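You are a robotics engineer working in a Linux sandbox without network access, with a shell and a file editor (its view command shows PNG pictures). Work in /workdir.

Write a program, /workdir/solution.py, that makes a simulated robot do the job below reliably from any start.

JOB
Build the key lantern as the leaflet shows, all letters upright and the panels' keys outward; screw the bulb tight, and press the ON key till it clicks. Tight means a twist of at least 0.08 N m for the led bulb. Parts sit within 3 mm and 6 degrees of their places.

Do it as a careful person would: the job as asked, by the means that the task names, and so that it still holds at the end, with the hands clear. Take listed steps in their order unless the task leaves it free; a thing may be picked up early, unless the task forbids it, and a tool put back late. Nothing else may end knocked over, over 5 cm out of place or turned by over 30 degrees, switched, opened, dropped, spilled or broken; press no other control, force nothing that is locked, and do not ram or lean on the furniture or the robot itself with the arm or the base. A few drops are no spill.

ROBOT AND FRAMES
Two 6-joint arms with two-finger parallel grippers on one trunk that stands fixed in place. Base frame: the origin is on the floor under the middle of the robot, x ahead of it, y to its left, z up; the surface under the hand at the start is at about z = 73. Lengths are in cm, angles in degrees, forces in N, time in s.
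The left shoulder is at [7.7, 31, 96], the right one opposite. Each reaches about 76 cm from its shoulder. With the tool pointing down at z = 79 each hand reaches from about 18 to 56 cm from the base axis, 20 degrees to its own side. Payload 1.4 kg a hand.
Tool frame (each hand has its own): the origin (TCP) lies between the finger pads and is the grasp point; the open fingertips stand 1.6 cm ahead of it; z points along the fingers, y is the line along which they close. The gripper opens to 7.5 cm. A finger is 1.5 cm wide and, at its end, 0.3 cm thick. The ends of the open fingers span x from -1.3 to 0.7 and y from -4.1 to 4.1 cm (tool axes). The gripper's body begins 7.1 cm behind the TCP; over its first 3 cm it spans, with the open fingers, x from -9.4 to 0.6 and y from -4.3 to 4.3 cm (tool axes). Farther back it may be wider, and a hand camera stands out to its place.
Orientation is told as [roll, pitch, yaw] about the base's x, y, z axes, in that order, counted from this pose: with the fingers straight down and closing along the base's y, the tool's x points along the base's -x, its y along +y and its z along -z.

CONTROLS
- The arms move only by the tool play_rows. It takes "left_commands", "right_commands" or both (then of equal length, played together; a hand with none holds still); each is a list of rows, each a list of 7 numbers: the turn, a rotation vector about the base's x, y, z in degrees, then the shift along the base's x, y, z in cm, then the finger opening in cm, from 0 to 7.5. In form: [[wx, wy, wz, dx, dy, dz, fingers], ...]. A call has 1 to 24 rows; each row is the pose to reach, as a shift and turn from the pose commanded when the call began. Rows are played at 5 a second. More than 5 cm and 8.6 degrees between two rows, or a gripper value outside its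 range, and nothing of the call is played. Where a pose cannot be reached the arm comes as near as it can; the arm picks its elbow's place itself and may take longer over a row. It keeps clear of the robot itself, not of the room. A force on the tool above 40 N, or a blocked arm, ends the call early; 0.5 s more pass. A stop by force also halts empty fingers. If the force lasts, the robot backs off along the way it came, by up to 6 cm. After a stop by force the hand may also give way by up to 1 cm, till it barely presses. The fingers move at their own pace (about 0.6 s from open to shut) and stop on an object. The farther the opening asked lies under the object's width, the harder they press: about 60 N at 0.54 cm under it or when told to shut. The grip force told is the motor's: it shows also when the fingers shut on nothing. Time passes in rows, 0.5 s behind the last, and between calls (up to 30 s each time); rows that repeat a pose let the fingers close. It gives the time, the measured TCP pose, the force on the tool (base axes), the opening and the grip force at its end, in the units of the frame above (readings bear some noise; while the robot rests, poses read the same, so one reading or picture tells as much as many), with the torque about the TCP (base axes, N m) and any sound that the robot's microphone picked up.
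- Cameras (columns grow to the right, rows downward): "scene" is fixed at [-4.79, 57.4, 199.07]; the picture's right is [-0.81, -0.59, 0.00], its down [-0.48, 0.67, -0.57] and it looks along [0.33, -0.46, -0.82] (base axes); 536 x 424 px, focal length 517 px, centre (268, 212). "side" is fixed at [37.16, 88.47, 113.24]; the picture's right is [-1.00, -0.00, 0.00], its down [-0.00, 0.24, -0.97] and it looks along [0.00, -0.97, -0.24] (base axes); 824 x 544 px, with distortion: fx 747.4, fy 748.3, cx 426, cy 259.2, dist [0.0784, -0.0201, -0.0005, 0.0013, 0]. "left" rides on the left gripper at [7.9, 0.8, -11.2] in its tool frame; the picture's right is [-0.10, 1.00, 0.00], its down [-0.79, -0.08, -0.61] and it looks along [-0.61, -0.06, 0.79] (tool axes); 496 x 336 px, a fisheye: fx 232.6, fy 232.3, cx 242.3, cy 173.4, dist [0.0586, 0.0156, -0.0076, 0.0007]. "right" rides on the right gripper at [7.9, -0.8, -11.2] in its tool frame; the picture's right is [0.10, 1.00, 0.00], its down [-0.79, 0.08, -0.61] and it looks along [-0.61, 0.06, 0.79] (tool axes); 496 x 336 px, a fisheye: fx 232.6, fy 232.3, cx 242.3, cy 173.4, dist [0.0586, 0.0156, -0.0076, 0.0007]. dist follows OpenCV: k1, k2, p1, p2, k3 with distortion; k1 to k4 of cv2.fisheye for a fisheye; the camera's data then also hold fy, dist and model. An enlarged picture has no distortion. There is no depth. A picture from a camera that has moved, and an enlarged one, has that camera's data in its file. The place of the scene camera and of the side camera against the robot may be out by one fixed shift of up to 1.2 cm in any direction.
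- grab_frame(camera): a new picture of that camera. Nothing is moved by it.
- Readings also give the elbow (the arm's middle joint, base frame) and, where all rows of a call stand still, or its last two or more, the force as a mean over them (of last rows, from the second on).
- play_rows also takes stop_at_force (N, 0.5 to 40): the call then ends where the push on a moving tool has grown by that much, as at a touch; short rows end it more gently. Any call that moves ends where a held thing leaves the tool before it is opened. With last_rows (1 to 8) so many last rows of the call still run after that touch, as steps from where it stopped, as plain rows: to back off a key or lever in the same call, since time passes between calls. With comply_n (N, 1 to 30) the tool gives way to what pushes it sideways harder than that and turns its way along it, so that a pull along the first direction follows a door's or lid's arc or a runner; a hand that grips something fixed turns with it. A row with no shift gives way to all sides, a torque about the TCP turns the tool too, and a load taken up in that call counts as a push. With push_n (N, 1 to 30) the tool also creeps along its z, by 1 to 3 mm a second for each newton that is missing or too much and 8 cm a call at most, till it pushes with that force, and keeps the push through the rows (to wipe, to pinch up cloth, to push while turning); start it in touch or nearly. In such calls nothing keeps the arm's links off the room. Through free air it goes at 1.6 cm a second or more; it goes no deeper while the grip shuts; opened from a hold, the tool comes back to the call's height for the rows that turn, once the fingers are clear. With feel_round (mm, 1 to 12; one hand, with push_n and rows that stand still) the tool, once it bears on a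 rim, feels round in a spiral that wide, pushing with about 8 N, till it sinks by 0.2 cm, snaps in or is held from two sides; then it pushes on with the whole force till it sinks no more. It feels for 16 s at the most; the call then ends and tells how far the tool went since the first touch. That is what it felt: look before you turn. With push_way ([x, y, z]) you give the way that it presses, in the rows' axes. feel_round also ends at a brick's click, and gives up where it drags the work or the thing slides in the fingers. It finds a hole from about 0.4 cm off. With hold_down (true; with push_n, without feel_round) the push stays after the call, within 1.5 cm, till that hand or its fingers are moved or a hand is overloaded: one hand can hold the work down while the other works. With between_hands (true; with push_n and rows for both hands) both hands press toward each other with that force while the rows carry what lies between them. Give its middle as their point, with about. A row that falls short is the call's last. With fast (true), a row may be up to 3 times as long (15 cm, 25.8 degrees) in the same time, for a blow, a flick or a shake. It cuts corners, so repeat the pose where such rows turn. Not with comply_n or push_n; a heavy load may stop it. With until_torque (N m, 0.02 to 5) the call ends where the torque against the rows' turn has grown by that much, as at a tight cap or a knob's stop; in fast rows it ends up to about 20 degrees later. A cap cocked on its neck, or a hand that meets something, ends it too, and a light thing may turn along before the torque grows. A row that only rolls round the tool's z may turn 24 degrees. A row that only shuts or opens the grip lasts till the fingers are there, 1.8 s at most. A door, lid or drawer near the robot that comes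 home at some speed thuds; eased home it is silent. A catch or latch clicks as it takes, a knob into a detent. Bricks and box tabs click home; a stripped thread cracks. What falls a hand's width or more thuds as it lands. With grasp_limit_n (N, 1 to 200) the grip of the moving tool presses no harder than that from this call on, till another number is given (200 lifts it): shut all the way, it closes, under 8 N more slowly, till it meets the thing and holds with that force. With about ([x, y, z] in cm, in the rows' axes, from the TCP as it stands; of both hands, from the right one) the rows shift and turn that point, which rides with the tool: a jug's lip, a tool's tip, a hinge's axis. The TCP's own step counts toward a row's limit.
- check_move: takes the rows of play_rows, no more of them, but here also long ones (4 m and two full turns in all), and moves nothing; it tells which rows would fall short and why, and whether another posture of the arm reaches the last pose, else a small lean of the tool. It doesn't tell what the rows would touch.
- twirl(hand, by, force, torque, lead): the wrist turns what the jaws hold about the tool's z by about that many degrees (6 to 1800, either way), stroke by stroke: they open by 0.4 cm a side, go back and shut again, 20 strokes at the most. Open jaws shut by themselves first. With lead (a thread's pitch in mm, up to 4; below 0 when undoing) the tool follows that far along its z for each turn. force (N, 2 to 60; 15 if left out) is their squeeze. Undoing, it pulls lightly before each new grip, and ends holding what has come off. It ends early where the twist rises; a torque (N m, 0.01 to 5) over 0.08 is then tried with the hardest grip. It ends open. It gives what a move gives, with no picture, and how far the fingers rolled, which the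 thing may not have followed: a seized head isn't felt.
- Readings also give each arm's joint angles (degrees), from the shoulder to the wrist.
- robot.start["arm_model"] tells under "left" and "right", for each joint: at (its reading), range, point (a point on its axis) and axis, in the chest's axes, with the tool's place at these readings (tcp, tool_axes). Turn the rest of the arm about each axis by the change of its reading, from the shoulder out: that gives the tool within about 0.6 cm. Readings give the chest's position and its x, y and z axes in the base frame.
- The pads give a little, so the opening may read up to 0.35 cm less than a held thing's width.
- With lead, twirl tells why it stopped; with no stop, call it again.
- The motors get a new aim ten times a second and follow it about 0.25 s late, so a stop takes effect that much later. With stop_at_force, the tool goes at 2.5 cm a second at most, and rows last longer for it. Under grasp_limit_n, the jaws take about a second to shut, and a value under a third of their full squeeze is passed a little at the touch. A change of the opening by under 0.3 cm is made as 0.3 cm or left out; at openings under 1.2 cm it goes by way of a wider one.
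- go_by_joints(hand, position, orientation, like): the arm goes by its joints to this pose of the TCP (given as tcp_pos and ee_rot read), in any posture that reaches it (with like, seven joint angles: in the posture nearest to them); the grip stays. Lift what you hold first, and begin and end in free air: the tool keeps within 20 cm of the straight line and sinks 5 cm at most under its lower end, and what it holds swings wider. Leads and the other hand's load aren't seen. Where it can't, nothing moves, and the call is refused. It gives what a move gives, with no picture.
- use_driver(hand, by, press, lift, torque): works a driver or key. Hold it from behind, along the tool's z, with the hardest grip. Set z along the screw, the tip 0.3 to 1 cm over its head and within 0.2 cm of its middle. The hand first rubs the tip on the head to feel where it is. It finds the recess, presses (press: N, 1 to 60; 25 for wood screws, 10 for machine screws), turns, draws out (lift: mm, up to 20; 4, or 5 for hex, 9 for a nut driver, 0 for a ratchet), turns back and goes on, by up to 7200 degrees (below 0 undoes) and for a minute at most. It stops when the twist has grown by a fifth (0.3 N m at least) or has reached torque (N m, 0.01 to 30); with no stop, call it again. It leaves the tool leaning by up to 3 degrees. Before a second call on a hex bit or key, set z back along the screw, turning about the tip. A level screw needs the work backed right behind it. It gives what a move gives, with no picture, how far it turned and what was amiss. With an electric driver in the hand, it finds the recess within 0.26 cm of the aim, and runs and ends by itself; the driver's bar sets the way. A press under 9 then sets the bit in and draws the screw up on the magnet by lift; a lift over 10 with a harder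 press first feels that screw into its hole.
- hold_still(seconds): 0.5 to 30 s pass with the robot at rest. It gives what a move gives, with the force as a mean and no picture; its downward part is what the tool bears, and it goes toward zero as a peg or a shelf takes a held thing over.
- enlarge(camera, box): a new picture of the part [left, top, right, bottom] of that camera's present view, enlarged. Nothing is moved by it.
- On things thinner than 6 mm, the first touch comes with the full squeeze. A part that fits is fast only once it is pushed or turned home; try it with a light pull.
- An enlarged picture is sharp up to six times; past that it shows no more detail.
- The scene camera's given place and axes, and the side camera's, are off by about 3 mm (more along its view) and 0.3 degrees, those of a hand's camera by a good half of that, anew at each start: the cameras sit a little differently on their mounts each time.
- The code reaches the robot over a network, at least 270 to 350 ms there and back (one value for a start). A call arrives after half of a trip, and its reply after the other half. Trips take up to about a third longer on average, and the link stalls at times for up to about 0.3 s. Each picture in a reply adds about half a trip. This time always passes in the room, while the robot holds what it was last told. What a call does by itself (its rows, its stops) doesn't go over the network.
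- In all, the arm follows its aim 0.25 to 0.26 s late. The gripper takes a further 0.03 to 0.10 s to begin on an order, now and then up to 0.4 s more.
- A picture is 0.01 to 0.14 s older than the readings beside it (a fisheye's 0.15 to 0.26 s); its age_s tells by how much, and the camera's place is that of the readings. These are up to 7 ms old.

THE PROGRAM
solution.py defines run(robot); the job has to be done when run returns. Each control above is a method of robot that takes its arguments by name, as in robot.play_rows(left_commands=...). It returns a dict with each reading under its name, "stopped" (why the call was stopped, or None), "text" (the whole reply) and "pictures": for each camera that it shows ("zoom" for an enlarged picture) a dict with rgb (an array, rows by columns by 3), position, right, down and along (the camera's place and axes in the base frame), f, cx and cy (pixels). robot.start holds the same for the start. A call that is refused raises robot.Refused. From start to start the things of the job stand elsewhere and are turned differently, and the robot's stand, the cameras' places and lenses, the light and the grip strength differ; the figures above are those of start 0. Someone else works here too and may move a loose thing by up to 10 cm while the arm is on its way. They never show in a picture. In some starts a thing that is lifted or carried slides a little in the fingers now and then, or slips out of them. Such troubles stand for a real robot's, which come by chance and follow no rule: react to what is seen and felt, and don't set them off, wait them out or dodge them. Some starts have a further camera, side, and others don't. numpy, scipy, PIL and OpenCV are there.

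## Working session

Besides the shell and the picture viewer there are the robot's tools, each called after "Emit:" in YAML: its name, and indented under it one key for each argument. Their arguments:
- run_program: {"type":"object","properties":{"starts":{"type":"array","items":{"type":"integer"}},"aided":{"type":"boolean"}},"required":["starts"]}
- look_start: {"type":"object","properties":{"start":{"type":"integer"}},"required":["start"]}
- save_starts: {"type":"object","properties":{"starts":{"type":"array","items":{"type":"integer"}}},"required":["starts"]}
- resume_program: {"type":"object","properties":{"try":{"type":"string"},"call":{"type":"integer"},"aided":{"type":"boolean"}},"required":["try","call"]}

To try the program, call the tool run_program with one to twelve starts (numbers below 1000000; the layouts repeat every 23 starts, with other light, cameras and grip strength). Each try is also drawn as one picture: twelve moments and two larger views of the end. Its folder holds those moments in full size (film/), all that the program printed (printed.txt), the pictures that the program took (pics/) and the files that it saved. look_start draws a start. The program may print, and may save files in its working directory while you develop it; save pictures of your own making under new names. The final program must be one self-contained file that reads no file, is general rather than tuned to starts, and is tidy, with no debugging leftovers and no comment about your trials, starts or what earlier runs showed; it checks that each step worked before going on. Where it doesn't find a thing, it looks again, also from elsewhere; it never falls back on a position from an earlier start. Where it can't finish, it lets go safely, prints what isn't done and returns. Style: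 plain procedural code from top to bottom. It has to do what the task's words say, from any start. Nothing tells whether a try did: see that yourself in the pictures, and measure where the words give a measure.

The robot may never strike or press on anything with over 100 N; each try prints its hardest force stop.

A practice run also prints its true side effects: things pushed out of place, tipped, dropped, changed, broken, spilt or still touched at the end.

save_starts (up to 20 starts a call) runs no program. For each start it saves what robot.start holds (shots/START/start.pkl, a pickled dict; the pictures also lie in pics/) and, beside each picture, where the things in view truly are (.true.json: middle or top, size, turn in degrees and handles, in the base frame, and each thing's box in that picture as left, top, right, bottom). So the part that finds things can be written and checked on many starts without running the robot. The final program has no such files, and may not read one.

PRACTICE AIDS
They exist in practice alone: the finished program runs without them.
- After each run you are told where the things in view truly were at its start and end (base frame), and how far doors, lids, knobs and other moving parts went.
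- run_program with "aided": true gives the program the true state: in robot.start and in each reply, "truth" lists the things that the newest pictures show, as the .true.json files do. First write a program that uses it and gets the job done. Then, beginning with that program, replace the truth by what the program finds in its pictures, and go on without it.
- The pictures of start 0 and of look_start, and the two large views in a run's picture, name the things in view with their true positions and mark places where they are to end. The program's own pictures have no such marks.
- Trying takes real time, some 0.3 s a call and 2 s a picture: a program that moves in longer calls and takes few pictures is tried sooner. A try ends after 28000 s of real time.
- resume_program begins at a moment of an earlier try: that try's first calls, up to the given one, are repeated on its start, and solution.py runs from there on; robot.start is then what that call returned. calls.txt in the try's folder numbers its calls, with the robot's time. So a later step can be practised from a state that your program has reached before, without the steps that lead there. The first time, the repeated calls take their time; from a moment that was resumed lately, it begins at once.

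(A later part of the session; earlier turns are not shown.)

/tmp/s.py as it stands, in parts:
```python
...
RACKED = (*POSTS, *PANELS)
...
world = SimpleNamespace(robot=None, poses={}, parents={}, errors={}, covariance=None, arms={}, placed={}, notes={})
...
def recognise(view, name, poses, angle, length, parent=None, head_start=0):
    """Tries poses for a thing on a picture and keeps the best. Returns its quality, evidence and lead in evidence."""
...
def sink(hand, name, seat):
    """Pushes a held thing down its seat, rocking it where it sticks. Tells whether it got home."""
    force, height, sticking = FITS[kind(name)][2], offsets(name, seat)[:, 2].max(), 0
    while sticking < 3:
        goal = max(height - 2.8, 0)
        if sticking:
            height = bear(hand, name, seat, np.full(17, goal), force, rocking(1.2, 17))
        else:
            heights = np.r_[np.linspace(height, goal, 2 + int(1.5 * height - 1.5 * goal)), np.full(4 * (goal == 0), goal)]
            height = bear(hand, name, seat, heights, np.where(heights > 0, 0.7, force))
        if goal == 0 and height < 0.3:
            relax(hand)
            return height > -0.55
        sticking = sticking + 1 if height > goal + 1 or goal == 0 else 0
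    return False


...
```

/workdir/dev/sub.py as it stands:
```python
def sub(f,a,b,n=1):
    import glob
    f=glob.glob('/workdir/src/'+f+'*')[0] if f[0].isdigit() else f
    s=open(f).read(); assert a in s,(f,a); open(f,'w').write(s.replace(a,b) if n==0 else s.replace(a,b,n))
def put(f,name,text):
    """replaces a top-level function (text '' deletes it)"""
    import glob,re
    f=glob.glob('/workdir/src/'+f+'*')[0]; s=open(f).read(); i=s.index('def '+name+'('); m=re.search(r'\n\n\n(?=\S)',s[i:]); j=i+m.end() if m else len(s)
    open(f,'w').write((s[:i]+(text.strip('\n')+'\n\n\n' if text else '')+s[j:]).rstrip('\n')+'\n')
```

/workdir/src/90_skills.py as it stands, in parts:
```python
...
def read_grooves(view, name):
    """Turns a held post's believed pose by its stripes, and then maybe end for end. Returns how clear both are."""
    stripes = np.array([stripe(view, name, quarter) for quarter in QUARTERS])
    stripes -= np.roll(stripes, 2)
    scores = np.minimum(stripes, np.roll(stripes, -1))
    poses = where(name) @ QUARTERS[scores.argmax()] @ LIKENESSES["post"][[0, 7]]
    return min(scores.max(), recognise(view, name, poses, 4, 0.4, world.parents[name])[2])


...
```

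```bash
cd /workdir; cat src/80*
```

```text
# ---------------------------------------------------------------- choosing grips and places

def pinches(name, width, points, spins, tilts, depths, gaps, force, leans=(np.eye(4),), beside=()):
    """Tool poses on a thing. Its points lie at a depth along the fingers, which tilt about their closing line.

    A hand may also come leaning against such a pose, and the thing then turns into line as it is taken.
    """
    poses = products(points, turn(z=spins), turn(y=-np.asarray(tilts)), DOWN, shift(z=-np.asarray(depths)))
    costs = np.resize(8 * (np.asarray(depths) - depths[0]), len(poses))
    balls, own = hand_balls(width + 0.3), scene_of([(shift(), item) for item in (*SHAPES[name]["bounds"], *beside)])
    free = clearance(carry(poses, balls[:, :3]), balls[:, 3], own) > (-1 if name == "bulb" else 0.1)
    return SimpleNamespace(width=width, force=force, poses=poses[free], costs=costs[free], gaps=gaps, leans=np.array(leans))


FLIPS = turn(x=[0, 180])
GRIPS = {
    "plinth": pinches("plinth", 2.6, shift(z=1.55), range(0, 360, 20), (0, 10, 20), (1.1,), (0.9,), 200),
    "keycap": pinches("keycap", 1.75, shift(z=0.7) @ np.r_[QUARTERS, turn(x=(90, -90))], (0,), range(-176, 180, 8), (1.1, 1.35),
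                      (0.7, 0.4), 30, products(turn(x=range(-21, 22, 7)), turn(z=range(-28, 29, 7)))),
    "bulb": pinches("bulb", 3.5, products(turn(z=range(0, 360, 15)), turn(x=(0, -20, 20, -40, 40))), (0,), range(-138, 140, 12),
                    (0.4, 0.9), (0.9, 0.5), 25),
    "tube": pinches("tube", 5.0, products(FLIPS, shift(z=(2.6, 1))), range(0, 360, 15), range(-30, 130, 10), (0,),
                    (1.1, 0.6), 25, turn(z=(0, -12, 12, -22, 22))),
    "post": pinches("post 1", 1.8, shift(z=(9.7, 8.9)), range(0, 360, 90), range(-96, 97, 6), (0.3, 1.0), (0.8,), 50,
                    turn(x=(0, -4, 4, -8, 8))),
    "panel": pinches("panel 1", 0.41, shift((-2, -1, 0, 1, 2), 0, 9.9), (0, 180), range(-10, 66, 5), (0.6,), (0.8,), 50,
                     turn(x=(0, -3, 3, -6, 6, -9, 9)), [(x, 0, 6, 0.9, 0.9, 6.2, 0) for x in (-5, 5)]),
    "frame": pinches("frame", 2.7, products(QUARTERS, shift((-1.5, 0, 1.5), 4.95, 0.7)), (0, 180), range(-14, 50, 7),
                     (1.15, 1.4), (0.8, 0.5), 200),
    "roof": pinches("roof", 1.8, shift(z=2.05), range(0, 360, 15), range(-16, 50, 8), (0.8, 1.1), (0.8,), 50)}
GRIPS["panel"].costs += (3 * np.abs(carry(GRIPS["panel"].poses, [(0, 0, 0.6)])[:, 0, 0])
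                         + 0.015 * (tilt_of(GRIPS["panel"].poses @ DOWN) - 30) ** 2)
GRIPS["post"].costs += 20 * (GRIPS["post"].poses[:, 2, 0] > 0.55)
PRESSES = products(shift(z=0.7), QUARTERS, turn(y=range(-20, 21, 5)), DOWN, shift(z=-1.1))  # upright grips on the keycap


def rescues(*kinds):
    """Grips for a fallen thing, with the fingertips a depth past some points. The top is better left to the other hand.

    The open hand may lean about a point's x axis and stand off to one side. The thing turns into line as it is taken.
    """
    columns = []
    for points, tilts, depths, leans, offsets, openings in kinds:
        poses = products(QUARTERS[::2], turn(y=tilts), DOWN)
        tips = carry(poses, [(0.7, 0, 1.6), (-0.5, 0, 1.6), (-1.3, 0, 0.7)])[..., 2].min(1)
        poses = products(shift(z=-np.asarray(depths)), shift(z=-tips) @ poses)
        shallow = np.repeat(25 * (depths[0] - np.array(depths)), 2 * len(tilts))
        costs = 0.5 * np.abs(leans)[:, None] + 0.25 * tilt_of(poses @ DOWN) + shallow
        tools, openings = products(points, turn(x=leans) @ shift(y=offsets), poses), np.repeat(openings, len(poses))
        costs = np.resize(costs, len(tools)) + 7 * np.maximum(tools[:, 2, 3] - 5.8, 0)
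        columns.append((tools, products(points, turn(x=0 * leans), poses), costs, np.resize(openings, len(tools))))
    return SimpleNamespace(**dict(zip(("tools", "poses", "costs", "openings"), map(np.concatenate, zip(*columns)))))


LEANS = np.array([0, 10, -10, 17, -17, 24, -24, 31, -31])
SCOOPS = np.clip(-LEANS / 7, -3.15, 3.15)  # the lower finger then goes just under a panel's edge, and raises it
POST_SIDES = products(shift(z=np.arange(1.2, 11, 1.45)), QUARTERS, turn(y=90))
PANEL_EDGES = np.concatenate([shift(z=5.5) @ turn(y=side) @ shift(np.linspace(-3.8, 3.8, 9), 0, half)
                              for side, half in ((0, 5.5), (90, 4.55), (180, 5.5), (270, 4.55))])
PANEL_KEYS = products(shift(0, -1.17, 4.59), turn(x=90), QUARTERS[:2], shift((-0.96, 0.96)))  # across all four rows
RESCUES = {"post": rescues((POST_SIDES, range(-45, 46, 15), (0.8, 0.45, 0.15), LEANS, 0, 3.2 + np.abs(LEANS) / 40)),
           "panel": rescues((PANEL_EDGES, range(-50, 51, 10), (0.85,), LEANS, SCOOPS, np.maximum(2 * np.abs(SCOOPS) + 1.2, 2)),
                            (PANEL_KEYS, range(-40, 41, 10), (0.7,), LEANS[:1], 0, 7.5))}

# How high the hand waits over a thing, and lifts it; and from how high the thing is lowered into its place.
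RISES = {"plinth": (2.5, 2.5), "keycap": (2.5, 2.5), "bulb": (4, 3), "tube": (6, 8), "post": (5.3, 3.2),
         "panel": (3.8, 13.2), "frame": (2.5, 2.5), "roof": (2.5, 2.5)}

# Where the parts sit on the plinth.
SEATS = {"keycap": shift(*SWITCH, 0.5)[None], "bulb": products(shift(z=5.8), turn(z=range(0, 360, 20))),
         "tube": products(shift(z=4), turn(z=range(0, 360, 20)), FLIPS), "post": products(QUARTERS, shift(-5, -5)),
         "panel": products(QUARTERS, shift(y=-5)), "frame": products(shift(z=11.2), QUARTERS),
         "roof": products(shift(z=12.4), QUARTERS)}


def stops(name, rest, spins=np.eye(4), drawback=0, angles=()):
    """The poses, some leaning by angles, in which a thing can be let go on a level top to settle into one of its rests."""
    angles, rests, points = np.r_[0, np.repeat(angles, 4)], products(rest, spins), skin(SHAPES[name]["bounds"])
    axes = np.resize(QUARTERS, (len(angles), 4, 4))
    poses, settled = products(axes @ turn(x=angles) @ inverse(axes), rests), np.tile(rests, (len(angles), 1, 1))
    poses[:, 2, 3] += carry(settled, points)[..., 2].min(1) - carry(poses, points)[..., 2].min(1)
    return SimpleNamespace(poses=poses, settled=settled, costs=np.repeat(0.5 * angles, len(rests)), drawback=drawback)


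STOPS = {"keycap": [stops("keycap", RESTS["keycap"][0][rest], QUARTERS, drawback, (20, 32))
                    for rest, drawback in ((0, 0), (1, 90), (3, 180))],
         "tube": [stops("tube", RESTS["tube"][0][rest], products(FLIPS, HEADINGS), 10 * rest, (18,)) for rest in (0, 3)],
         "bulb": [stops("bulb", RESTS["bulb"][0][0], HEADINGS)], "panel": [stops("panel 1", shift())],
         "post": [stops("post 1", RESTS["post 1"][0][0], QUARTERS, 0, (8,))],
         **{name: [stops(name, RESTS[name][0][0])] for name in ("frame", "roof")}}


def efforts(hand, tools, rise, opening=None, scene=None, along=False):
    """How hard it is for an arm to have its tool at each pose and a rise above it, or behind it along the fingers."""
    costs = np.full(tools.shape[:-2], np.inf)
    likely = tools[..., 2, 2] < 0.4 if along else (tools[..., 2, 2] < -0.05) & (np.abs(tools[..., 2, 1]) < 0.56)
    tools = tools[likely]
    (low, margin), (high, other) = reach(hand, tools), reach(hand, backed(tools, rise, along))
    margin = np.minimum(margin, other)
    found = np.where(margin > 2, 50 * np.exp(-np.abs(margin) / 7) + 0.15 * tilt_of(tools @ DOWN), np.inf)
    for joints in (low, high) if scene else ():
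        possible = np.isfinite(found)
        if possible.any():
            centres, radii = arm_balls(hand, joints[possible], opening)
            room = clearance(centres, radii * 1.12, scene, 1.5)
            found[possible] += np.where(room > 0.05, 25 * np.exp(-np.abs(room) / 0.4), np.inf)
    costs[likely] = found + 20 * np.abs(tools[:, 2, 1]) * (not along)
    return costs


def takings(name, hand, scene):
    """For each grip, the least cost of taking a thing where it is, and the tool's pose on it and opening for that."""
    grips, rise, costs, ways = GRIPS[kind(name)], RISES[kind(name)][0], [], []
    for lean, gap in itertools.product(grips.leans, grips.gaps):
        angle = norm(turn_of(lean))
        opening = min(grips.width + 2 * gap + 1.3 * np.sin(np.radians(angle)), 7.5)
        effort = efforts(hand, where(name) @ grips.poses @ lean, rise, opening, scene)
        costs.append(effort + 6 * angle ** 0.6 + 2 * max(abs(yaw_of(lean)) - 15, 0) + 30 * (grips.gaps[0] - gap))
        ways.append((lean, opening))
    leans, openings = (np.array(column)[np.argmin(costs, 0)] for column in zip(*ways))
    return np.min(costs, 0) + grips.costs, grips.poses @ leans, openings


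def settings(name, hand, poses, held, rise, scene=None):
    """The costs of letting go of a thing at each pose, held by each grip."""
    grips = GRIPS[kind(name)]
    return efforts(hand, poses[:, None] @ held, rise, grips.width + 2 * grips.gaps[-1], scene)


def regrips(name, hand, goals, scene):
    """The costs of changing a panel's grip and then setting it at each goal, by the side of the hand and the new grip."""
    grips = GRIPS["panel"]
    costs = 12 + grips.costs + settings(name, hand, goals, grips.poses, RISES["panel"][1], scene)
    return np.array([np.where(side * grips.poses[:, 1, 1] > 0, costs, np.inf) for side in (-1, 1)])


def finishings(name, hand, goals, held, scene=None):
    """The costs of bringing a thing into each goal, held by each grip."""
    costs = settings(name, hand, goals, held, RISES[kind(name)][1], scene)
    if name in PANELS:
        costs = np.minimum(costs, regrips(name, hand, goals, scene).min(-1)[1 * (held[:, 1, 1] > 0)].T)
    return costs


def on_table(points, inset):
    """Whether points lie among the places where things have stood, so that the table is sure to be there."""
    corners = [carry(where(name), skin(SHAPES[name]["bounds"][:1])) for name in SUPPORTS]
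    corners += [[middle_of(name) for name in things()], world.notes.get("table", np.zeros((0, 3)))]
    outline = ConvexHull(np.concatenate(corners)[:, :2])
    world.notes["table"] = np.concatenate(corners)[outline.vertices]
    return (points[..., :2] @ outline.equations[:, :2].T + outline.equations[:, 2] < -inset).all(-1)


def free_places(name, poses, gap):
    """Sets resting poses down on what is under them, and tells which are level there and clear of all else."""
    points = carry(poses, skin(SHAPES[name]["bounds"]))
    heights = ground(points + unit(points - points.mean(1, keepdims=True)) * 0.8, name)
    points[..., 2] += heights.max(1, keepdims=True)
    inward = (points.mean(1, keepdims=True) - points) * (1, 1, 0)
    filled = np.concatenate([points + share * inward for share in np.arange(0, 0.9, 3 / size_of(name))], 1)
    others = scene_of([(where(other), bounds) for other in things() if other != name
                       for bounds in SHAPES[other]["bounds"][other in SUPPORTS[1:]:]])
    level = (np.ptp(heights, axis=1) == 0) & on_table(points.mean(1), min(size_of(name), 5))
    return shift(z=heights.max(1)) @ poses, level & (clearance(filled, 0.0, others) > gap)


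def leavings(ways, held):
    """The cost of each way to let go of a thing, held by each grip, as far as a level top alone decides."""
    tools, balls = ways.poses[:, None] @ held, LINK_BALLS[3]
    clear = (tools[..., 2, :3] @ balls[:, :3].T + tools[..., 2, 3:] > 1.25 * balls[:, 3]).all(-1)
    level = (tools[..., 2, 2] < 0) & (np.abs(tools[..., 2, 1]) < 0.56)
    costs = ways.drawback + ways.costs[:, None] + 0.3 * tilt_of(tools @ DOWN) + 100 * np.abs(tools[..., 2, 1])
    return np.where(clear & level, costs, np.inf)


def stopovers(name, ways, hand, held, count=20000):
    """Free poses in which a hand with some grips can let go of a thing, those it then settles into, costs and drawbacks."""
    places = shift(*random.uniform((26, -55), (62, 45), (3000, 2)).T) @ turn(z=random.uniform(0, 360, 3000))
    places = places[free_places(name, places @ ways.settled[0], 1.5)[1], :2, 3]
    places = shift(*(np.resize(places, (count, 2)) + random.normal(size=(count, 2))).T) @ turn(z=random.uniform(0, 360, count))
    costs = leavings(ways, held)
    pairs = np.argsort(costs, None)[:max(np.isfinite(costs).sum(), 1)]
    way, grip = np.unravel_index(random.choice(pairs, count), costs.shape)
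    effort = efforts(hand, shift(z=TABLE) @ places @ ways.poses[way] @ held[grip], 3)
    some = np.argsort(effort + ways.costs[way] + random.uniform(0, 60, count))[:1500]
    settled, free = free_places(name, places[some] @ ways.settled[way[some]], 1.5)
    settled, way = settled[free][:250], way[some][free][:250]
    return settled @ inverse(ways.settled[way]) @ ways.poses[way], settled, ways.costs[way], np.full(len(way), ways.drawback)


def prospects(name, held):
    """For each grip, the cost of the best way to let go of a thing."""
    return np.min([leavings(ways, held).min(0) for ways in STOPS[kind(name)]], 0)


def detours(name, goals, scene, starts):
    """Stopovers for a thing, and for each start (a hand, grips and their costs) the costs of going to a goal by them."""
    grips, (above, rise) = GRIPS[kind(name)], RISES[kind(name)]
    found = [stopovers(name, ways, hand, held) for ways in STOPS[kind(name)] for hand, held, _ in starts if len(held)]
    poses, settled, leaning, drawbacks = map(np.concatenate, zip(*found))
    entries = [settings(name, hand, poses, held, above, scene) + costs + leaning[:, None] for hand, held, costs in starts]
    some = np.argsort(np.concatenate(entries, 1).min(1, initial=np.inf) + drawbacks + random.uniform(0, 60, len(poses)))[:200]
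    poses, settled, held = poses[some], settled[some], grips.poses[random.permutation(len(grips.poses))[:300]]
    take = np.array([settings(name, hand, settled, held, above, scene) for hand in HANDS])
    finish = np.array([settings(name, hand, goals, held, rise, scene).min(0) for hand in HANDS])
    onward = (take + np.minimum(finish, 110 + prospects(name, held))[:, None]).min((0, 2))
    onward += 25 + 0.4 * np.sort(np.minimum(take, 100))[..., :25].mean((0, 2))
    return poses, settled, [entry[some] + onward[:, None] for entry in entries]


def taking(hand, tool, held, opening, askew=False, along=False):
    """A plan: the tool's pose on a thing before and after the fingers shut, and whether it comes along the fingers.

    A thing that is taken askew needs another grip before it goes into its seat.
    """
    return SimpleNamespace(hand=hand, tool=tool, held=held, opening=opening, askew=askew, along=along)


def failures(tools):
    """A cost for tool poses like those that have just been tried in vain."""
    return sum(20 * (norm((tools - tried)[..., :3, :3], axis=(-2, -1)) < 0.4) for tried in world.notes["tried"])


def plan_rescue(name, goals):
    """How to take a post or panel that lies anyhow, if may be with the hand that is to pass it to the finishing one.

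    Where it lies close by other things, a finger may brush past them.
    """
    grips, (frames, sizes) = RESCUES[kind(name)], obstacles(None, [name])
    tools = where(name) @ grips.tools
    raising = tools[:, 2, 3] > (where(name) @ grips.poses)[:, 2, 3] - 0.4
    onward = [min(finishings(name, OTHER[hand], goals, GRIPS[kind(name)].poses, (frames, sizes)).min(), 60) / 4
              for hand in HANDS]
    drawing = [efforts(hand, shift(z=1) @ tools, 5, along=True) / 2 for hand in HANDS]
    for brush in (0, 0.25, 0.5):
        costs, scene = np.full((2, len(tools)), np.inf), (frames, sizes - (brush, brush, 0, 0))
        for (side, hand), opening in itertools.product(enumerate(HANDS), np.unique(grips.openings)):
            some = raising & (grips.openings == opening)
            costs[side, some] = efforts(hand, shift(z=0.2) @ tools[some], 4, opening, scene, True) + onward[side]
        costs += drawing + grips.costs + failures(tools)
        side, best = np.unravel_index(costs.argmin(), costs.shape)
        if np.isfinite(costs.min()):
            report("rescue", name, None, (HANDS[side], brush, round(np.min(costs)), round(grips.costs[best]), round(tilt_of(tools[best] @ DOWN)), grips.openings[best], grips.poses[best, :3, 3]))
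            return taking(HANDS[side], grips.tools[best], grips.poses[best], grips.openings[best], True, True)
    raise Trouble(f"no hand can get at the {name}")


def plan_pick(name, goals, direct=True):
    """How to take a thing so as to bring it to a goal most easily, maybe by stopovers."""
    scene, held = obstacles(None, [name]), GRIPS[kind(name)].poses
    costs, tools, openings = map(np.array, zip(*[takings(name, hand, scene) for hand in HANDS]))
    costs += failures(where(name) @ tools)
    totals = np.full(costs.shape, np.inf)
    for side, hand in enumerate(HANDS * direct):
        some = np.argsort(costs[side] + finishings(name, hand, goals, held).min(0))[:200]
        totals[side, some] = costs[side, some] + finishings(name, hand, goals, held[some], scene).min(0)
    if totals.min() > 70 and np.isfinite(costs).any() and (name in LOOSE or not direct):
        ranks = costs + np.minimum(prospects(name, held), 500) + random.uniform(0, 60, costs.shape)
        able = [np.argsort(row)[:min(np.isfinite(row).sum(), 50)] for row in ranks]
        starts = [(hand, held[able[side]], costs[side, able[side]]) for side, hand in enumerate(HANDS)]
        for side, table in enumerate(detours(name, goals, scene, starts)[2]):
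            totals[side, able[side]] = np.minimum(totals[side, able[side]], table.min(0, initial=np.inf))
    if name in RACKED and (world.parents[name] is None or np.isinf(totals.min())):
        return plan_rescue(name, goals)
    if np.isinf(totals.min()):
        raise Trouble(f"no way to bring the {name} to its place")
    side, best = np.unravel_index(totals.argmin(), totals.shape)
    report("plan", name, None, (HANDS[side], round(totals.min()), round(costs[side, best]), round(tilt_of(where(name) @ tools[side, best] @ DOWN))))
    leaning = norm(turn_of(inverse(held[best]) @ tools[side, best])) > 12 or 12 < tilt_of(where(name)) % 90 < 78
    return taking(HANDS[side], tools[side, best], held[best], openings[side, best], name == "keycap" and leaning)


def barriers(name):
    """The fewest loose things and posts that have to go before a hand can get at a loose thing, if that helps."""
    def barred(gone):
        return all(np.isinf(takings(name, hand, obstacles(None, [name, *gone]))[0]).all() for hand in HANDS)

    distances = {other: norm((middle_of(other) - middle_of(name))[:2]) for other in (*LOOSE, *POSTS)
                 if other != name and known(other) and world.parents[other] in (None, "post board")}
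    gone = sorted((other for other in distances if distances[other] < 20), key=distances.get)
    if name not in LOOSE or not barred([]) or barred(gone):
        return []
    for other in gone[::-1]:
        if not barred(set(gone) - {other}):
            gone.remove(other)
    return gone


def meeting(hand, name, tools, costs, opening):
    """Where a hand should hold a thing in the air for the other to come to one of some poses on it, and to which."""
    other, scene, held = OTHER[hand], obstacles(None, [name]), inverse(world.poses[name])
    width = min(world.arms[hand].width + 2.2, 7.5)
    back = np.array([(0, 0, 0), (0, 0, -2), (0, 0, -4.5)])
    balls, others = hand_balls(width), hand_balls(opening)
    spaces = norm(carry(held @ shift(*back.T), balls[:, :3]).reshape(-1, 1, 3) - carry(tools, others[:, :3])[:, None], axis=-1)
    spaces = (spaces - np.tile(balls[:, 3], len(back))[:, None] - others[:, 3]).min((1, 2))
    costs = costs + np.where(spaces > 1, 60 * np.exp(-np.abs(spaces) / 1.5), np.inf)
    some = np.argsort(costs)[:200]
    places = shift(*random.uniform((28, -18, 90), (48, 18, 106), (8000, 3)).T)
    poses = places @ turn(*Rotation.random(8000, random).as_rotvec(True).T) @ shift(z=-5.5)
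    first = efforts(hand, poses @ held, 5, along=True)
    first[clearance(carry(poses, skin(SHAPES[name]["bounds"])), 0.0, scene) < 3.5] = np.inf
    poses = poses[np.argsort(first + random.uniform(0, 15, len(first)))[:300]]
    holding = efforts(hand, poses @ held, 5, width, scene, True)
    totals = holding[:, None] + efforts(other, poses[:, None] @ tools[some], 5, along=True) + costs[some]
    rows, columns = np.unravel_index(np.argsort(totals, None)[:400], totals.shape)
    poses, some = poses[rows], some[columns]
    totals = holding[rows] + efforts(other, poses @ tools[some], 5, opening, scene, True) + costs[some]
    giving, sizes = arm_balls(hand, reach(hand, poses @ held)[0], 3)
    getting, radii = arm_balls(other, reach(other, poses @ tools[some])[0], 3)
    apart = norm(giving[:, sizes > 2, None] - getting[:, None, radii > 2], axis=-1) - sizes[sizes > 2, None] - radii[radii > 2]
    totals += np.where(apart.min((1, 2)) > 3, 0, np.inf)
    report("meeting", name, None, [totals.min(), costs[some[totals.argmin()]], spaces[some[totals.argmin()]], *(poses[totals.argmin()] @ shift(z=5.5))[:3, 3]])
    if np.isinf(totals.min()):
        raise Trouble(f"the hands cannot meet at the {name}")
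    return poses[totals.argmin()] @ held, some[totals.argmin()]


def least_pairing(costs, allowed):
    """The pairing of parts (rows) with seats (columns) that costs least, for each table of costs."""
    orders = np.array([order for order in itertools.permutations(range(4)) if allowed[range(4), order].all()])
    totals = np.minimum(costs, 300)[..., range(4), orders].sum(-1)
    return orders[totals.argmin(-1)], totals.min(-1)


def seats_allowed(names):
    """Any post fits any corner. Cream panels go on the switch's side and the back, and red ones on the sides."""
    return np.array([[names is POSTS or (name in world.notes["red"]) == bool(seat % 2) for seat in range(4)] for name in names])


def direct_costs(names, plinths, scene=None):
    """The cost of bringing each of some like parts to each seat in one move, by pose of the plinth."""
    seats, held = SEATS[kind(names[0])], GRIPS[kind(names[0])].poses
    seats, least = seats[::len(seats) // 5 + 1], np.inf
    for hand in HANDS:
        starts = np.array([takings(name, hand, obstacles(None, [name]))[0] for name in names])
        able = random.permutation(np.flatnonzero(starts.min(0) < 70))[:400 if len(plinths) == 1 else 40 * len(names) + 20]
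        ends = finishings(names[0], hand, products(plinths, seats), held[able], scene)
        ends = ends.reshape(len(plinths), 1, len(seats), -1)
        least = np.minimum(least, (starts[:, None, able] + ends).min(-1, initial=np.inf))
    return least


def building_costs(plinths, scene):
    """How hard the rest of the job is with the plinth at each pose."""
    total = least_pairing(direct_costs(POSTS, plinths), seats_allowed(POSTS))[1]
    total = total + least_pairing(direct_costs(PANELS, plinths, scene), seats_allowed(PANELS))[1]
    for name in ("keycap", "tube", "frame", "roof"):
        upright = GRIPS[name].poses[tilt_of(GRIPS[name].poses @ DOWN) < 42]
        upright = upright[random.permutation(len(upright))[:80]]
        ends = np.min([settings(name, hand, plinths @ SEATS[name][0], upright, RISES[name][1]).min(1) for hand in HANDS], 0)
        total = total + np.minimum(np.minimum(direct_costs([name], plinths).min((1, 2)), ends + 30), 300)
    turning = [np.sort(efforts(hand, plinths[:, None] @ SEATS["bulb"] @ DOWN, 3))[:, 4:9].mean(1) for hand in HANDS]
    pressing = [efforts(hand, plinths[:, None] @ SEATS["keycap"] @ PRESSES, 2.5).min(1) for hand in HANDS]
    return total + np.minimum(np.min(turning, 0), 300) + np.minimum(np.min(pressing, 0), 300)


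def building_site():
    """Where the plinth should stand for the arms to reach every seat."""
    now, scene = where("plinth"), obstacles(None, ["plinth"])
    loose = scene_of([(where(name), bounds) for name in things() if name not in STANDING for bounds in SHAPES[name]["bounds"]])
    starts = {hand: takings("plinth", hand, scene)[0] for hand in HANDS}
    best, spread = now, np.array([8, 9, 200])
    for count, racks in ((260, None), (50, obstacles(None, ["plinth", *LOOSE, *POSTS]))):
        x, y, yaw = random.normal(size=(20 * count, 3)).T * spread[:, None]
        poses = shift(best[0, 3] + x, best[1, 3] + y) @ turn(z=yaw_of(best) + yaw) @ RESTS["plinth"][0][0]
        poses, free = free_places("plinth", poses, 1.0)
        poses = np.r_[[now, best], poses[free & (poses[:, 2, 3] < now[2, 3] + 0.5)][:count]]
        moving = [starts[hand] + settings("plinth", hand, poses, GRIPS["plinth"].poses, 2.5) for hand in HANDS]
        crowding = 25 * np.exp(-clearance(carry(poses, skin(SHAPES["plinth"]["bounds"][:1])), 0.0, loose, 8.0) / 2)
        costs = np.where(norm(poses - now, axis=(1, 2)) > 0, np.min(moving, (0, 2)) + 15, 0)
        costs += building_costs(poses, racks) + crowding
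        best, spread = poses[costs.argmin()], np.array([1.5, 1.5, 8])
    report("site", None, None, [*best[:2, 3], yaw_of(best), costs.min(), costs[0]])
    return best
```

```bash
cd /workdir; ls runs/050_start7002 | head -20; cat dev/main.py; cat dev/sum.py; tail -30 runs/050_start7002/printed.txt | cut -c1-200
```

```text
calls.txt
film
film.png
log.stream
log.txt
pics
printed.txt
solution.py
texts.txt
import sys,os; sys.path.insert(0,'/workdir/dev')
import lib
from lib import *
import traceback
START=int(os.getcwd().split('start')[1].split('_')[0])
RNG=np.random.default_rng(START)
def hooks(todo):
    """things in todo slip out once, somewhere on their way to the plinth"""
    old_insert,old_drive=lib.insert,lib.drive; armed=[]
    def insert2(hand,name,seat):
        if name in todo: todo.remove(name); armed.append(name)
        old_insert(hand,name,seat)
    def drive2(hand,path,opening=None,learn=False):
        if armed and armed[0] in children(hand):
            name=armed.pop(); k=int(RNG.integers(2,max(len(path)-2,3))); old_drive(hand,path[:k]); w=world.arms[hand].width
            report('INJECT',name,None,[float(k),len(path),*middle_of(name)])
            play(hand,[world.arms[hand].aim]*4,w+(2.0 if name in PANELS else 1.0)); play(hand,[world.arms[hand].aim]*4,0)
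            raise Trouble('INJECTED drop')
        old_drive(hand,path,opening,learn)
    lib.insert,lib.drive=insert2,drive2
def record(name,seen):
    hand=world.parents[name]; under=middle_of(name); forget(name)
    report('fall0',name,photograph(hand),under)
    truth=world.robot.hold_still(seconds=0.5).get('truth') or world.notes['reply']['truth']
    c=[t for t in truth if kind(name)+'|' in t['name']+'|' and all(norm(np.subtract(t['centre'],q))>1.2 for q in seen+[mid(n) for n in things() if n!='leaflet'])]
    if not c: report('nofall',name); return
    t=min(c,key=lambda t:norm(np.subtract(t['centre'],under)[:2])); p=np.array(t['centre']); seen.append(p); report('truth',name,None,t)
    for towards in ((-0.35,-0.25,1),(-0.2,0.45,1)):
        h=nearer_hand(p); park(OTHER[h]); go_and_view(h,p,26,towards,p[None]+square(3,1.5))
        v=photograph(h); review(v); report('fallwide',name,v,t); report('fallzoom',name,photograph(h,p,9.7),t)
def falls():
    fill_racks(); persist(survey,'plinth'); persist(place_plinth,'plinth'); persist(install,'tube',SEATS['tube']); seen=[]
    for names in (POSTS,PANELS):
        order=least_pairing(direct_costs(names,where('plinth')[None])[0],seats_allowed(names))[0]
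        for row,name in enumerate(names):
            try: install(name,SEATS[kind(name)][[order[row]]])
            except Trouble as e:
                if 'INJECT' in str(e): record(name,seen)
                else: report('TROUBLE',name,None,str(e)); return
def run(robot):
    todo={' '.join(l.split()[1:]) for l in open('/workdir/drops.txt') if l.split()[:1]==[str(START)]}
    if START//1000==5: todo={*POSTS[2:],*PANELS}
    hooks(todo)
    if START//1000==6:
        old=lib.install
        def install2(name,seats):
            if name!='keycap': raise SystemError('enough')
            old(name,seats)
        lib.install=install2
    if START//1000==7:
        old_b=lib.barriers; fake={'keycap':[POSTS[START%4]]+[POSTS[(START+1)%4]]*(START%3==0),'bulb':['tube']*(START%2)}
        lib.barriers=lambda name: fake.pop(name,None) or old_b(name)
    resumed=begin(robot); t=time.process_time()
    try:
        if START//1000==5 and not resumed: falls()
        elif not resumed: build()
        else:
            if not os.path.exists('/workdir/site'): world.notes.setdefault('site',where('plinth'))
            assemble()
    except Trouble as e: print(e)
    except SystemError: pass
    except Exception: print(traceback.format_exc()[-400:])
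    try:
        for h in HANDS: park(h)
    except Exception: print('no park')
    print('cpu',round(time.process_time()-t),'placed',len(world.placed))
"""sum.py RUNPREFIX: one block for each start"""
import sys,glob,re
for d in sorted(glob.glob(f'/workdir/runs/{sys.argv[1]}_start*'),key=lambda d:int(d.split('start')[1])):
    L=open(d+'/log.txt').read().splitlines(); s=int(d.split('start')[1])
    c=lambda w:sum(f' {w} ' in l for l in L)
    print(s,f'L{s%23}',*L[-1].split()[:3],'done',c('DONE'),'plans',c('plan'),'hover',c('hover'),'nudged',c('nudged'),'2nd',c('second'),'regrip',c('regrip'),'|',open(d+'/printed.txt').read().strip().splitlines()[-1][:80] if open(d+'/printed.txt').read().strip() else '')
    T=[l for l in L if 'TROUBLE' in l]
    for l in T[:int(sys.argv[2]) if len(sys.argv)>2 else 4]: print('     ',l.replace('TROUBLE ','')[:110])
cannot find the plinth
cpu 359 placed 7
```

```bash
cd /workdir; grep -n "post 4\|TROUBLE" runs/050_start7002/log.txt | cut -c1-150 | tail -75
```

```text
287:286 c514 t=1043 seen post 4 [-0.09 -0.07  1.37 -0.17  0.26  0.09]
288:287 c515 t=1046 sunk post 4 [-0.11  0.15 -0.6   0.38  0.17 -0.1 ]
289:288 c518 t=1050 refit post 4 [ 0.88  1.   19.12 17.49 16.64]
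290:289 c518 t=1050 doubt post 4 [ 0.04 -1.    0.05]
291:290 c521 t=1057 swings post 4 [ 0.63 14.44  0.68 18.85  8.31]
292:291 c521 t=1057 second post 4 [ 0.37 -0.03 -0.77  0.35 -1.59 -3.44]
293:292 c521 t=1057 doubt post 4 [ 0.15  0.17 -0.99]
294:293 c524 t=1067 swings post 4 [ 0.85 38.66  0.87 40.72  2.44]
295:294 c524 t=1067 second post 4 [ 0.05  0.01  0.11 -1.01  0.14 -0.19]
296:295 c524 t=1067 doubt post 4 [ 0.02 -1.    0.09]
297:296 c526 t=1073 refit post 4 [ 0.83  4.   10.66 15.43 14.75]
298:297 c530 t=1078 refit post 4 [ 0.85  1.   17.48 16.67 15.67]
299:298 c533 t=1082 hover post 4 [ 0.05  0.2   2.36  0.24 -0.09 -0.26]
300:299 c534 t=1085 landed post 4 [-0.03  0.1   1.12  0.03  0.08  0.09]
301:300 c535 t=1085 refit post 4 [ 0.85  1.   16.56 15.25 14.4 ]
302:301 c535 t=1085 seen post 4 [-0.18  0.08  1.17 -0.04  0.05 -0.52]
303:302 c536 t=1088 sunk post 4 [-0.16  0.1  -0.55  0.39  0.    0.04]
304:303 c539 t=1091 refit post 4 [ 0.87  1.   18.37 17.21 16.3 ]
305:304 c543 t=1096 refit post 4 [ 0.87  1.   18.49 17.   16.09]
306:305 c544 t=1098 hover post 4 [ 0.01  0.06  2.45  0.09  0.12 -0.02]
307:306 c545 t=1100 landed post 4 [ 0.   -0.06  1.32 -0.23  0.2   0.01]
308:307 c546 t=1100 refit post 4 [ 0.87  1.   17.87 16.44 15.55]
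309:308 c546 t=1100 seen post 4 [-0.05 -0.1   1.4  -0.31  0.18 -0.16]
310:309 c547 t=1104 sunk post 4 [-0.27  0.32 -0.6   0.5   0.33 -0.08]
311:310 c550 t=1107 refit post 4 [ 0.9   1.   19.89 18.3  17.63]
312:311 c550 t=1107 doubt post 4 [ 0.04 -1.    0.05]
313:312 c552 t=1114 swings post 4 [ 0.61 10.75  0.81 22.99  4.36]
314:313 c552 t=1114 second post 4 [ 0.39 -0.03 -0.94  0.86 -1.65 -3.23]
315:314 c552 t=1114 doubt post 4 [ 0.17  0.03 -1.  ]
316:315 c554 t=1121 swings post 4 [ 0.87 43.19  0.91 49.48  5.37]
317:316 c554 t=1121 second post 4 [ 0.77 -0.11  0.27 -1.02 -0.96  0.74]
318:317 c554 t=1121 doubt post 4 [ 0.09 -1.    0.01]
319:318 c558 t=1134 TROUBLE post 4 the plinth is not as it was
323:322 c569 t=1165 refit post 4 [  0.23  12.   -30.33 -33.05 -12.89]
324:323 c571 t=1169 refit post 4 [  0.28  12.   -25.76 -18.64 -17.69]
325:324 c573 t=1169 identify post 4 [ 0.89 58.14  0.  ]
326:325 c575 t=1175 identify post 4 [ 0.92 59.17  0.  ]
327:326 c577 t=1180 refit post 4 [ 0.81  1.   33.96 31.52 30.01]
328:327 c577 t=1180 rescue post 4 ('left', 0, 8, 0, 9, np.float64(3.2), array([0.8, 0. , 1.2]))
330:329 c581 t=1188 refit post 4 [ 0.9   1.   54.1  51.61 49.62]
331:330 c585 t=1194 refit post 4 [ 0.89  4.   44.29 46.37 36.19]
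332:331 c589 t=1200 closed post 4 [ 1.72  0.04 -0.04  0.14  0.08 -0.35  0.19]
333:332 c591 t=1203 refit post 4 [ 0.81  1.   34.03 32.02 30.76]
334:333 c591 t=1203 onward post 4 inf
335:334 c591 t=1203 meeting post 4 [15.57  1.67  5.37 28.1  11.09 93.64]
336:335 c596 t=1222 show post 4 [0.77 1.52]
337:336 c596 t=1222 meeting post 4 [ 18.01   0.09   9.83  30.49   9.01 100.07]
338:337 c602 t=1242 show post 4 [0.84 4.33]
339:338 c602 t=1242 meeting post 4 [28.78  9.02  6.07 28.17  0.93 96.57]
340:339 c606 t=1258 refit post 4 [ 0.84  1.   36.14 33.64 32.82]
342:341 c610 t=1265 refit post 4 [ 0.92  1.   37.24 34.92 36.36]
343:342 c614 t=1271 refit post 4 [ 0.88  1.   37.05 34.75 29.23]
344:343 c617 t=1276 closed post 4 [ 1.74 -0.08  0.03 -0.26 -0.72 -0.23 -0.09]
345:344 c621 t=1285 refit post 4 [ 0.84  1.   35.37 32.37 32.38]
346:345 c621 t=1285 left post 4 [  -0.63   16.69   15.71   33.54  -15.07 -109.8 ]
347:346 c621 t=1285 onward post 4 8.0
348:347 c624 t=1295 refit post 4 [ 0.84  1.   36.12 32.99 31.61]
349:348 c628 t=1299 refit post 4 [ 0.86  1.   37.05 35.05 33.48]
350:349 c630 t=1303 hover post 4 [ 0.03 -0.11  2.48 -0.17 -0.18 -0.1 ]
351:350 c631 t=1305 landed post 4 [ 0.14 -0.03  1.32 -0.19 -0.38  0.14]
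352:351 c632 t=1305 refit post 4 [ 0.84  1.   22.51 21.19 20.29]
353:352 c632 t=1305 seen post 4 [ 0.02 -0.01  1.27 -0.14 -0.56  0.13]
354:353 c633 t=1309 sunk post 4 [ 0.24  0.07 -0.06 -0.08  0.   -0.19]
355:354 c637 t=1314 refit post 4 [ 0.84  1.   38.5  36.95 35.49]
356:355 c637 t=1314 left post 4 [ 0.09  0.04 -0.05 -0.01  0.16 -0.57]
357:356 c637 t=1314 DONE post 4 
465:464 c754 t=1554 TROUBLE panel 1 the panel 1 does not go into its place
567:566 c861 t=1775 TROUBLE panel 1 the panel 1 does not go into its place
670:669 c975 t=2008 TROUBLE panel 1 the panel 1 does not go into its place
771:770 c1087 t=2228 TROUBLE panel 1 the panel 1 does not go into its place
869:868 c1192 t=2442 TROUBLE panel 1 the panel 1 does not go into its place
968:967 c1299 t=2653 TROUBLE panel 1 the panel 1 does not go into its place
1071:1070 c1410 t=2876 TROUBLE panel 1 the panel 1 does not go into its place
1160:1159 c1508 t=3085 TROUBLE panel 1 the plinth is not as it was
1202:1201 c1598 t=3287 TROUBLE panel 1 cannot find the plinth
```

```bash
cd /workdir; for r in 035 038 040 043 044 045 050; do for d in runs/${r}_start*; do [ -f $d/log.txt ] && grep -h " sunk post" $d/log.txt | awk -v d=$d '{print d, $0}'; done; done | python3 -c "
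import sys,re
import numpy as np
v=[]
for l in sys.stdin:
    m=re.findall(r'-?\d+\.?\d*',l.split('post')[1][2:])
    try: h=float(m[2])
    except: continue
    if h<0.3: v.append((h,l.strip()[:110]))
v.sort()
print(len(v)); print(np.percentile([a for a,_ in v],[1,5,25,50,75,95,99]))
for a in v[:10]: print(a[1])
"
```

```text
217
[-0.534 -0.3   -0.19  -0.14  -0.06   0.03   0.07 ]
runs/050_start7002 287 c515 t=1046 sunk post 4 [-0.11  0.15 -0.6   0.38  0.17 -0.1 ]
runs/050_start7002 309 c547 t=1104 sunk post 4 [-0.27  0.32 -0.6   0.5   0.33 -0.08]
runs/050_start7002 302 c536 t=1088 sunk post 4 [-0.16  0.1  -0.55  0.39  0.    0.04]
runs/044_start415 279 c502 t=988 sunk post 4 [ 0.01 -0.13 -0.45 -0.17  0.01  0.06]
runs/040_start301 289 c497 t=1008 sunk post 3 [ 0.09  0.04 -0.38  0.17  0.02  0.16]
runs/050_start7005 287 c512 t=1064 sunk post 3 [-0.13  0.07 -0.38  0.23  0.2   0.04]
runs/043_start402 223 c409 t=829 sunk post 3 [-0.06  0.1  -0.33  0.05 -0.17 -0.41]
runs/040_start315 203 c373 t=758 sunk post 1 [-0.24  0.03 -0.32 -0.15  0.36 -0.34]
runs/044_start414 246 c424 t=832 sunk post 3 [-0.01  0.15 -0.31  0.43  0.08  0.18]
runs/050_start7004 184 c336 t=686 sunk post 1 [-0.05 -0.25 -0.31 -0.16  0.27  0.01]
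```

```bash
cd /workdir; sed -n 255,290p runs/050_start7002/log.txt | cut -c1-150; cat dev/w.py; cat dev/t.py
```

```text
254 c456 t=912 refit post 3 [ 0.87  1.   27.16 25.31 24.1 ]
255 c456 t=912 seen post 3 [ 0.05 -0.04  1.25  0.01 -0.1   0.16]
256 c457 t=916 sunk post 3 [ 0.11  0.1   0.04  0.31 -0.31  0.13]
257 c461 t=921 refit post 3 [ 0.85  4.   19.3  29.14 27.91]
258 c461 t=921 left post 3 [ 0.14 -0.05  0.31 -0.08  0.29 -0.25]
259 c461 t=921 DONE post 3 
260 c461 t=921 rescue post 4 ('right', 0, 18, 0, 0, np.float64(3.2), array([0.  , 0.8 , 5.55]))
261 c466 t=936 refit post 4 [ 0.84  1.   50.3  47.56 45.29]
262 c468 t=939 refit post 4 [ 0.87  1.   52.72 49.74 47.75]
263 c471 t=944 closed post 4 [ 1.74  0.05  0.04 -0.11 -0.01 -0.2  -0.13]
264 c473 t=947 refit post 4 [ 0.84  1.   27.8  25.67 24.47]
265 c473 t=947 onward post 4 inf
266 c473 t=947 meeting post 4 [ 15.74   0.18   8.69  35.06 -17.86  91.33]
267 c477 t=959 show post 4 [0.75 2.22]
268 c477 t=959 meeting post 4 [ 17.91   0.91   6.29  38.78 -16.36  91.6 ]
269 c481 t=973 show post 4 [0.7  2.97]
270 c481 t=973 meeting post 4 [17.4   0.08  9.97 37.16 -6.05 98.46]
271 c485 t=986 show post 4 [ 0.73 10.39]
272 c485 t=986 meeting post 4 [38.99 19.19  2.12 47.74  2.89 94.37]
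273 c488 t=998 refit post 4 [ 0.78  1.   18.93 17.44 12.69]
274 c491 t=1005 round panel board [  0.71   0.69 121.26]
275 c492 t=1005 refit post 4 [ 0.84  1.   21.   19.45 18.44]
276 c496 t=1010 refit post 4 [ 0.83  1.   20.7  19.14 18.19]
277 c498 t=1015 closed post 4 [ 1.74 -0.13 -0.07 -0.02  0.12 -0.01 -0.31]
278 c502 t=1023 refit post 4 [ 0.78  1.   16.05 13.93 13.7 ]
279 c502 t=1023 left post 4 [-5.83 -7.06 15.18  7.32 51.96 94.16]
280 c502 t=1023 onward post 4 5.0
281 c505 t=1031 refit post 4 [ 0.81  1.   16.5  13.69 16.36]
282 c509 t=1036 refit post 4 [ 0.87  4.   16.89 17.07 16.2 ]
283 c512 t=1040 hover post 4 [ 0.12  0.23  2.28  0.43 -0.16  0.02]
284 c513 t=1043 landed post 4 [-0.14  0.07  1.31  0.    0.27  0.  ]
285 c514 t=1043 refit post 4 [ 0.86  1.   17.27 15.87 15.01]
286 c514 t=1043 seen post 4 [-0.09 -0.07  1.37 -0.17  0.26  0.09]
287 c515 t=1046 sunk post 4 [-0.11  0.15 -0.6   0.38  0.17 -0.1 ]
288 c518 t=1050 refit post 4 [ 0.88  1.   19.12 17.49 16.64]
289 c518 t=1050 doubt post 4 [ 0.04 -1.    0.05]
from lib import *
# usage: w.py RUNPREFIX COLS SCALE start:idx ...
ims=[];lab=[];C={}
for a in sys.argv[4:]:
    s,ii=a.split(':'); r=f'{sys.argv[1]}_start{s}'; L=C.setdefault(r,None) or read_log(r); C[r]=L
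    for i in ii.split(','):
        n,v,st=L[int(i)][:3]
        if v is None: continue
        set_state(st); k=float(sys.argv[3])
        ims.append(overlay(remake(v),k=k) if not os.environ.get('RAW') else cv2.resize(v['rgb'],None,fx=k,fy=k,interpolation=cv2.INTER_AREA)); lab.append(f'{s}:{i} {n}')
sheet(ims,int(sys.argv[2]),labels=lab)
import sys,re
# t.py RUN from to hand : compact call texts
run,a,b=sys.argv[1],int(sys.argv[2]),int(sys.argv[3]); h=sys.argv[4] if len(sys.argv)>4 else None
for l in open(f'/workdir/runs/{run}/texts.txt'):
    n=int(l.split()[0])
    if a<=n<=b:
        parts=l.strip().split(' | ')
        if 'enlarge' in parts[0] or 'grab_frame' in parts[0]: print(n,'pic'); continue
        o={'left':'right_','right':'left_'}.get(h,'zzz')
        print(' '.join(p.replace(f'{h}_','') for p in parts if not p.startswith(o)).replace('play_rows ','').replace(', ',' ').replace('gripper_width','w').replace('grip_force','gf').replace('tcp_pos','p').replace('ee_rot','r')[:260])
```

```bash
cd /workdir/dev; python3 w.py 050 3 1.0 7002:257,282,285,288,290,293; python3 t.py 050_start7002 512 518 left
```

```text
512 {} [2] t: 1040.5 p: [44.65 5.05 89.41] r: [0.9 -17.4 -90.1] force: [3.2 -1.8 0.0] torque: [-0.04 -0.01 0.05] w: 1.74 gf: 53.1 left joints allow a turn about the tool's z of: [60.0 -180.0]
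513 {} [9] t: 1043.1 p: [44.69 4.92 88.32] r: [1.2 -17.7 -90.2] force: [0.0 -0.7 1.6] torque: [0.01 0.03 -0.02] w: 1.72 gf: 53.1 left joints allow a turn about the tool's z of: [60.0 -180.0]
514 pic
515 {} [8] t: 1046.4 p: [44.64 4.82 86.39] r: [0.7 -17.6 -90.3] force: [-0.1 -1.6 5.1] mean force: [-0.03 -0.7 5.51] torque: [0.03 0.0 -0.04] w: 1.72 gf: 53.1 left joints allow a turn about the tool's z of: [60.0 -180.0]
516 {} [2] t: 1047.7 p: [44.67 4.78 86.56] r: [0.8 -17.9 -90.3] force: [-0.8 -0.3 0.3] torque: [0.09 -0.02 -0.06] w: 1.72 gf: 53.0 left joints allow a turn about the tool's z of: [60.0 -180.0]
517 {} [5] t: 1049.5 p: [44.86 4.67 90.57] r: [1.6 -18.2 -90.7] force: [-0.4 0.1 -2.2] torque: [0.0 -0.01 0.0] w: 1.72 gf: 52.8 left joints allow a turn about the tool's z of: [60.0 -180.0]
518 pic
```

View /workdir/m.png

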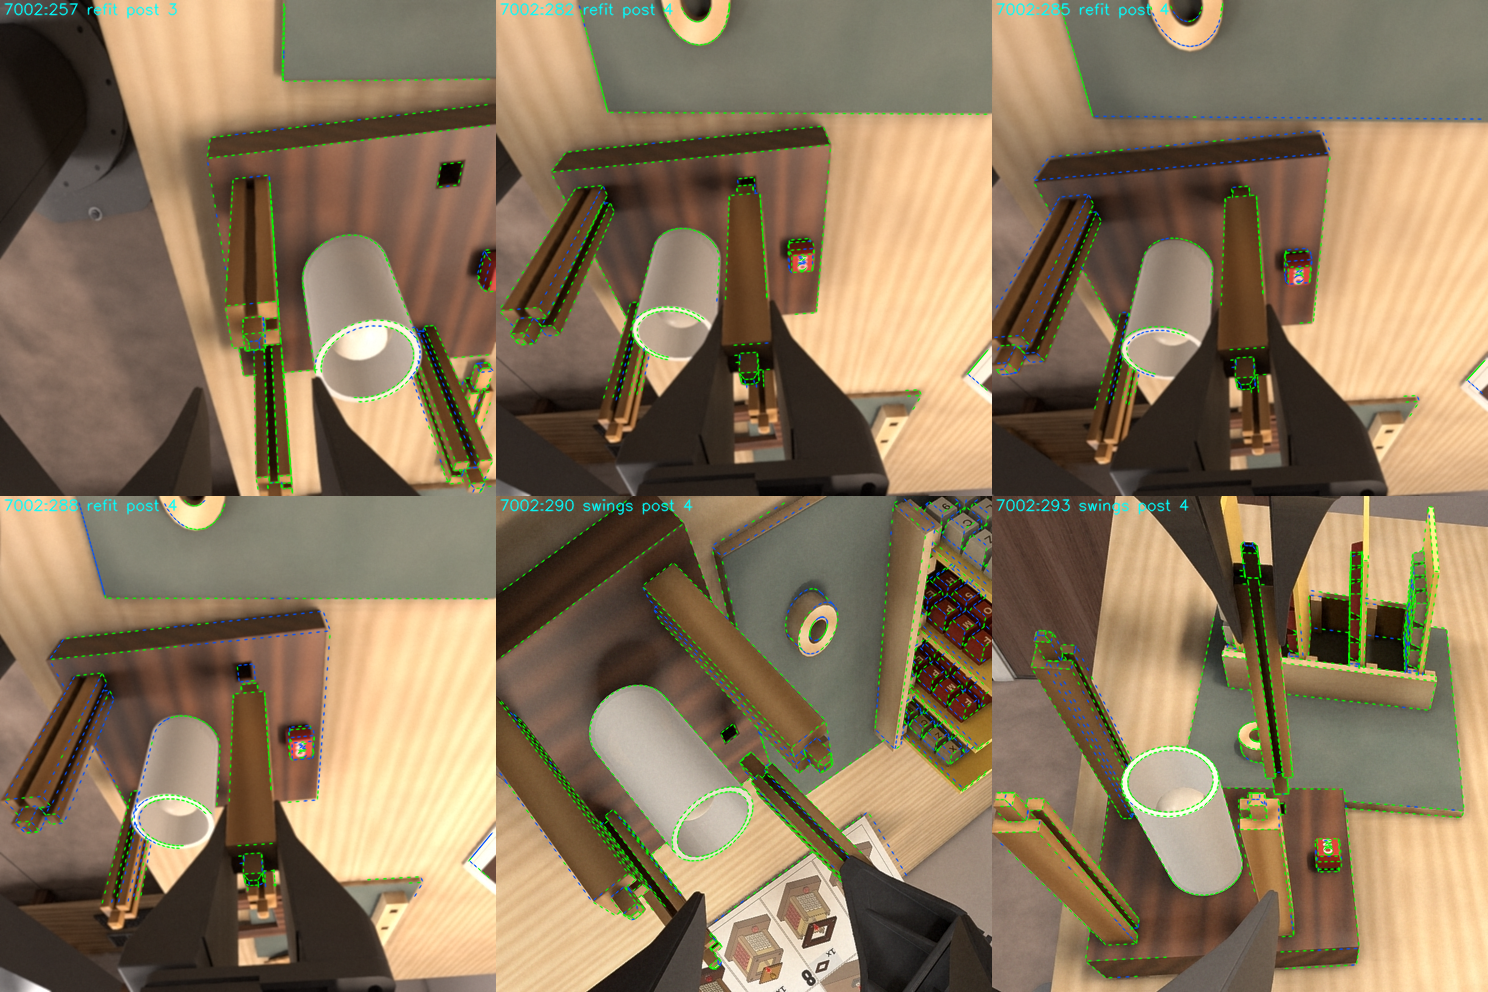

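```bash
cd /workdir/dev; cat > /tmp/e.py <<'E'
from sub import *
sub('90','''    return min(scores.max(), recognise(view, name, poses, 4, 0.4, world.parents[name])[2])''','''    return min(scores.max(), recognise(view, name, poses, 1, 0.1, world.parents[name])[2])''')
sub('90','''            return height > -0.55
''','''            return height > (-1.0 if name in RACKED else -0.55)
''')
E
PYTHONPATH=. python3 /tmp/e.py; cd ..; python3 dev/build.py /tmp/s.py; cp dev/main.py solution.py; cat resume.txt
```

```text
undefined set() lines 2515 long 0
029_start5 50
029_start2 79
029_start1 65
```

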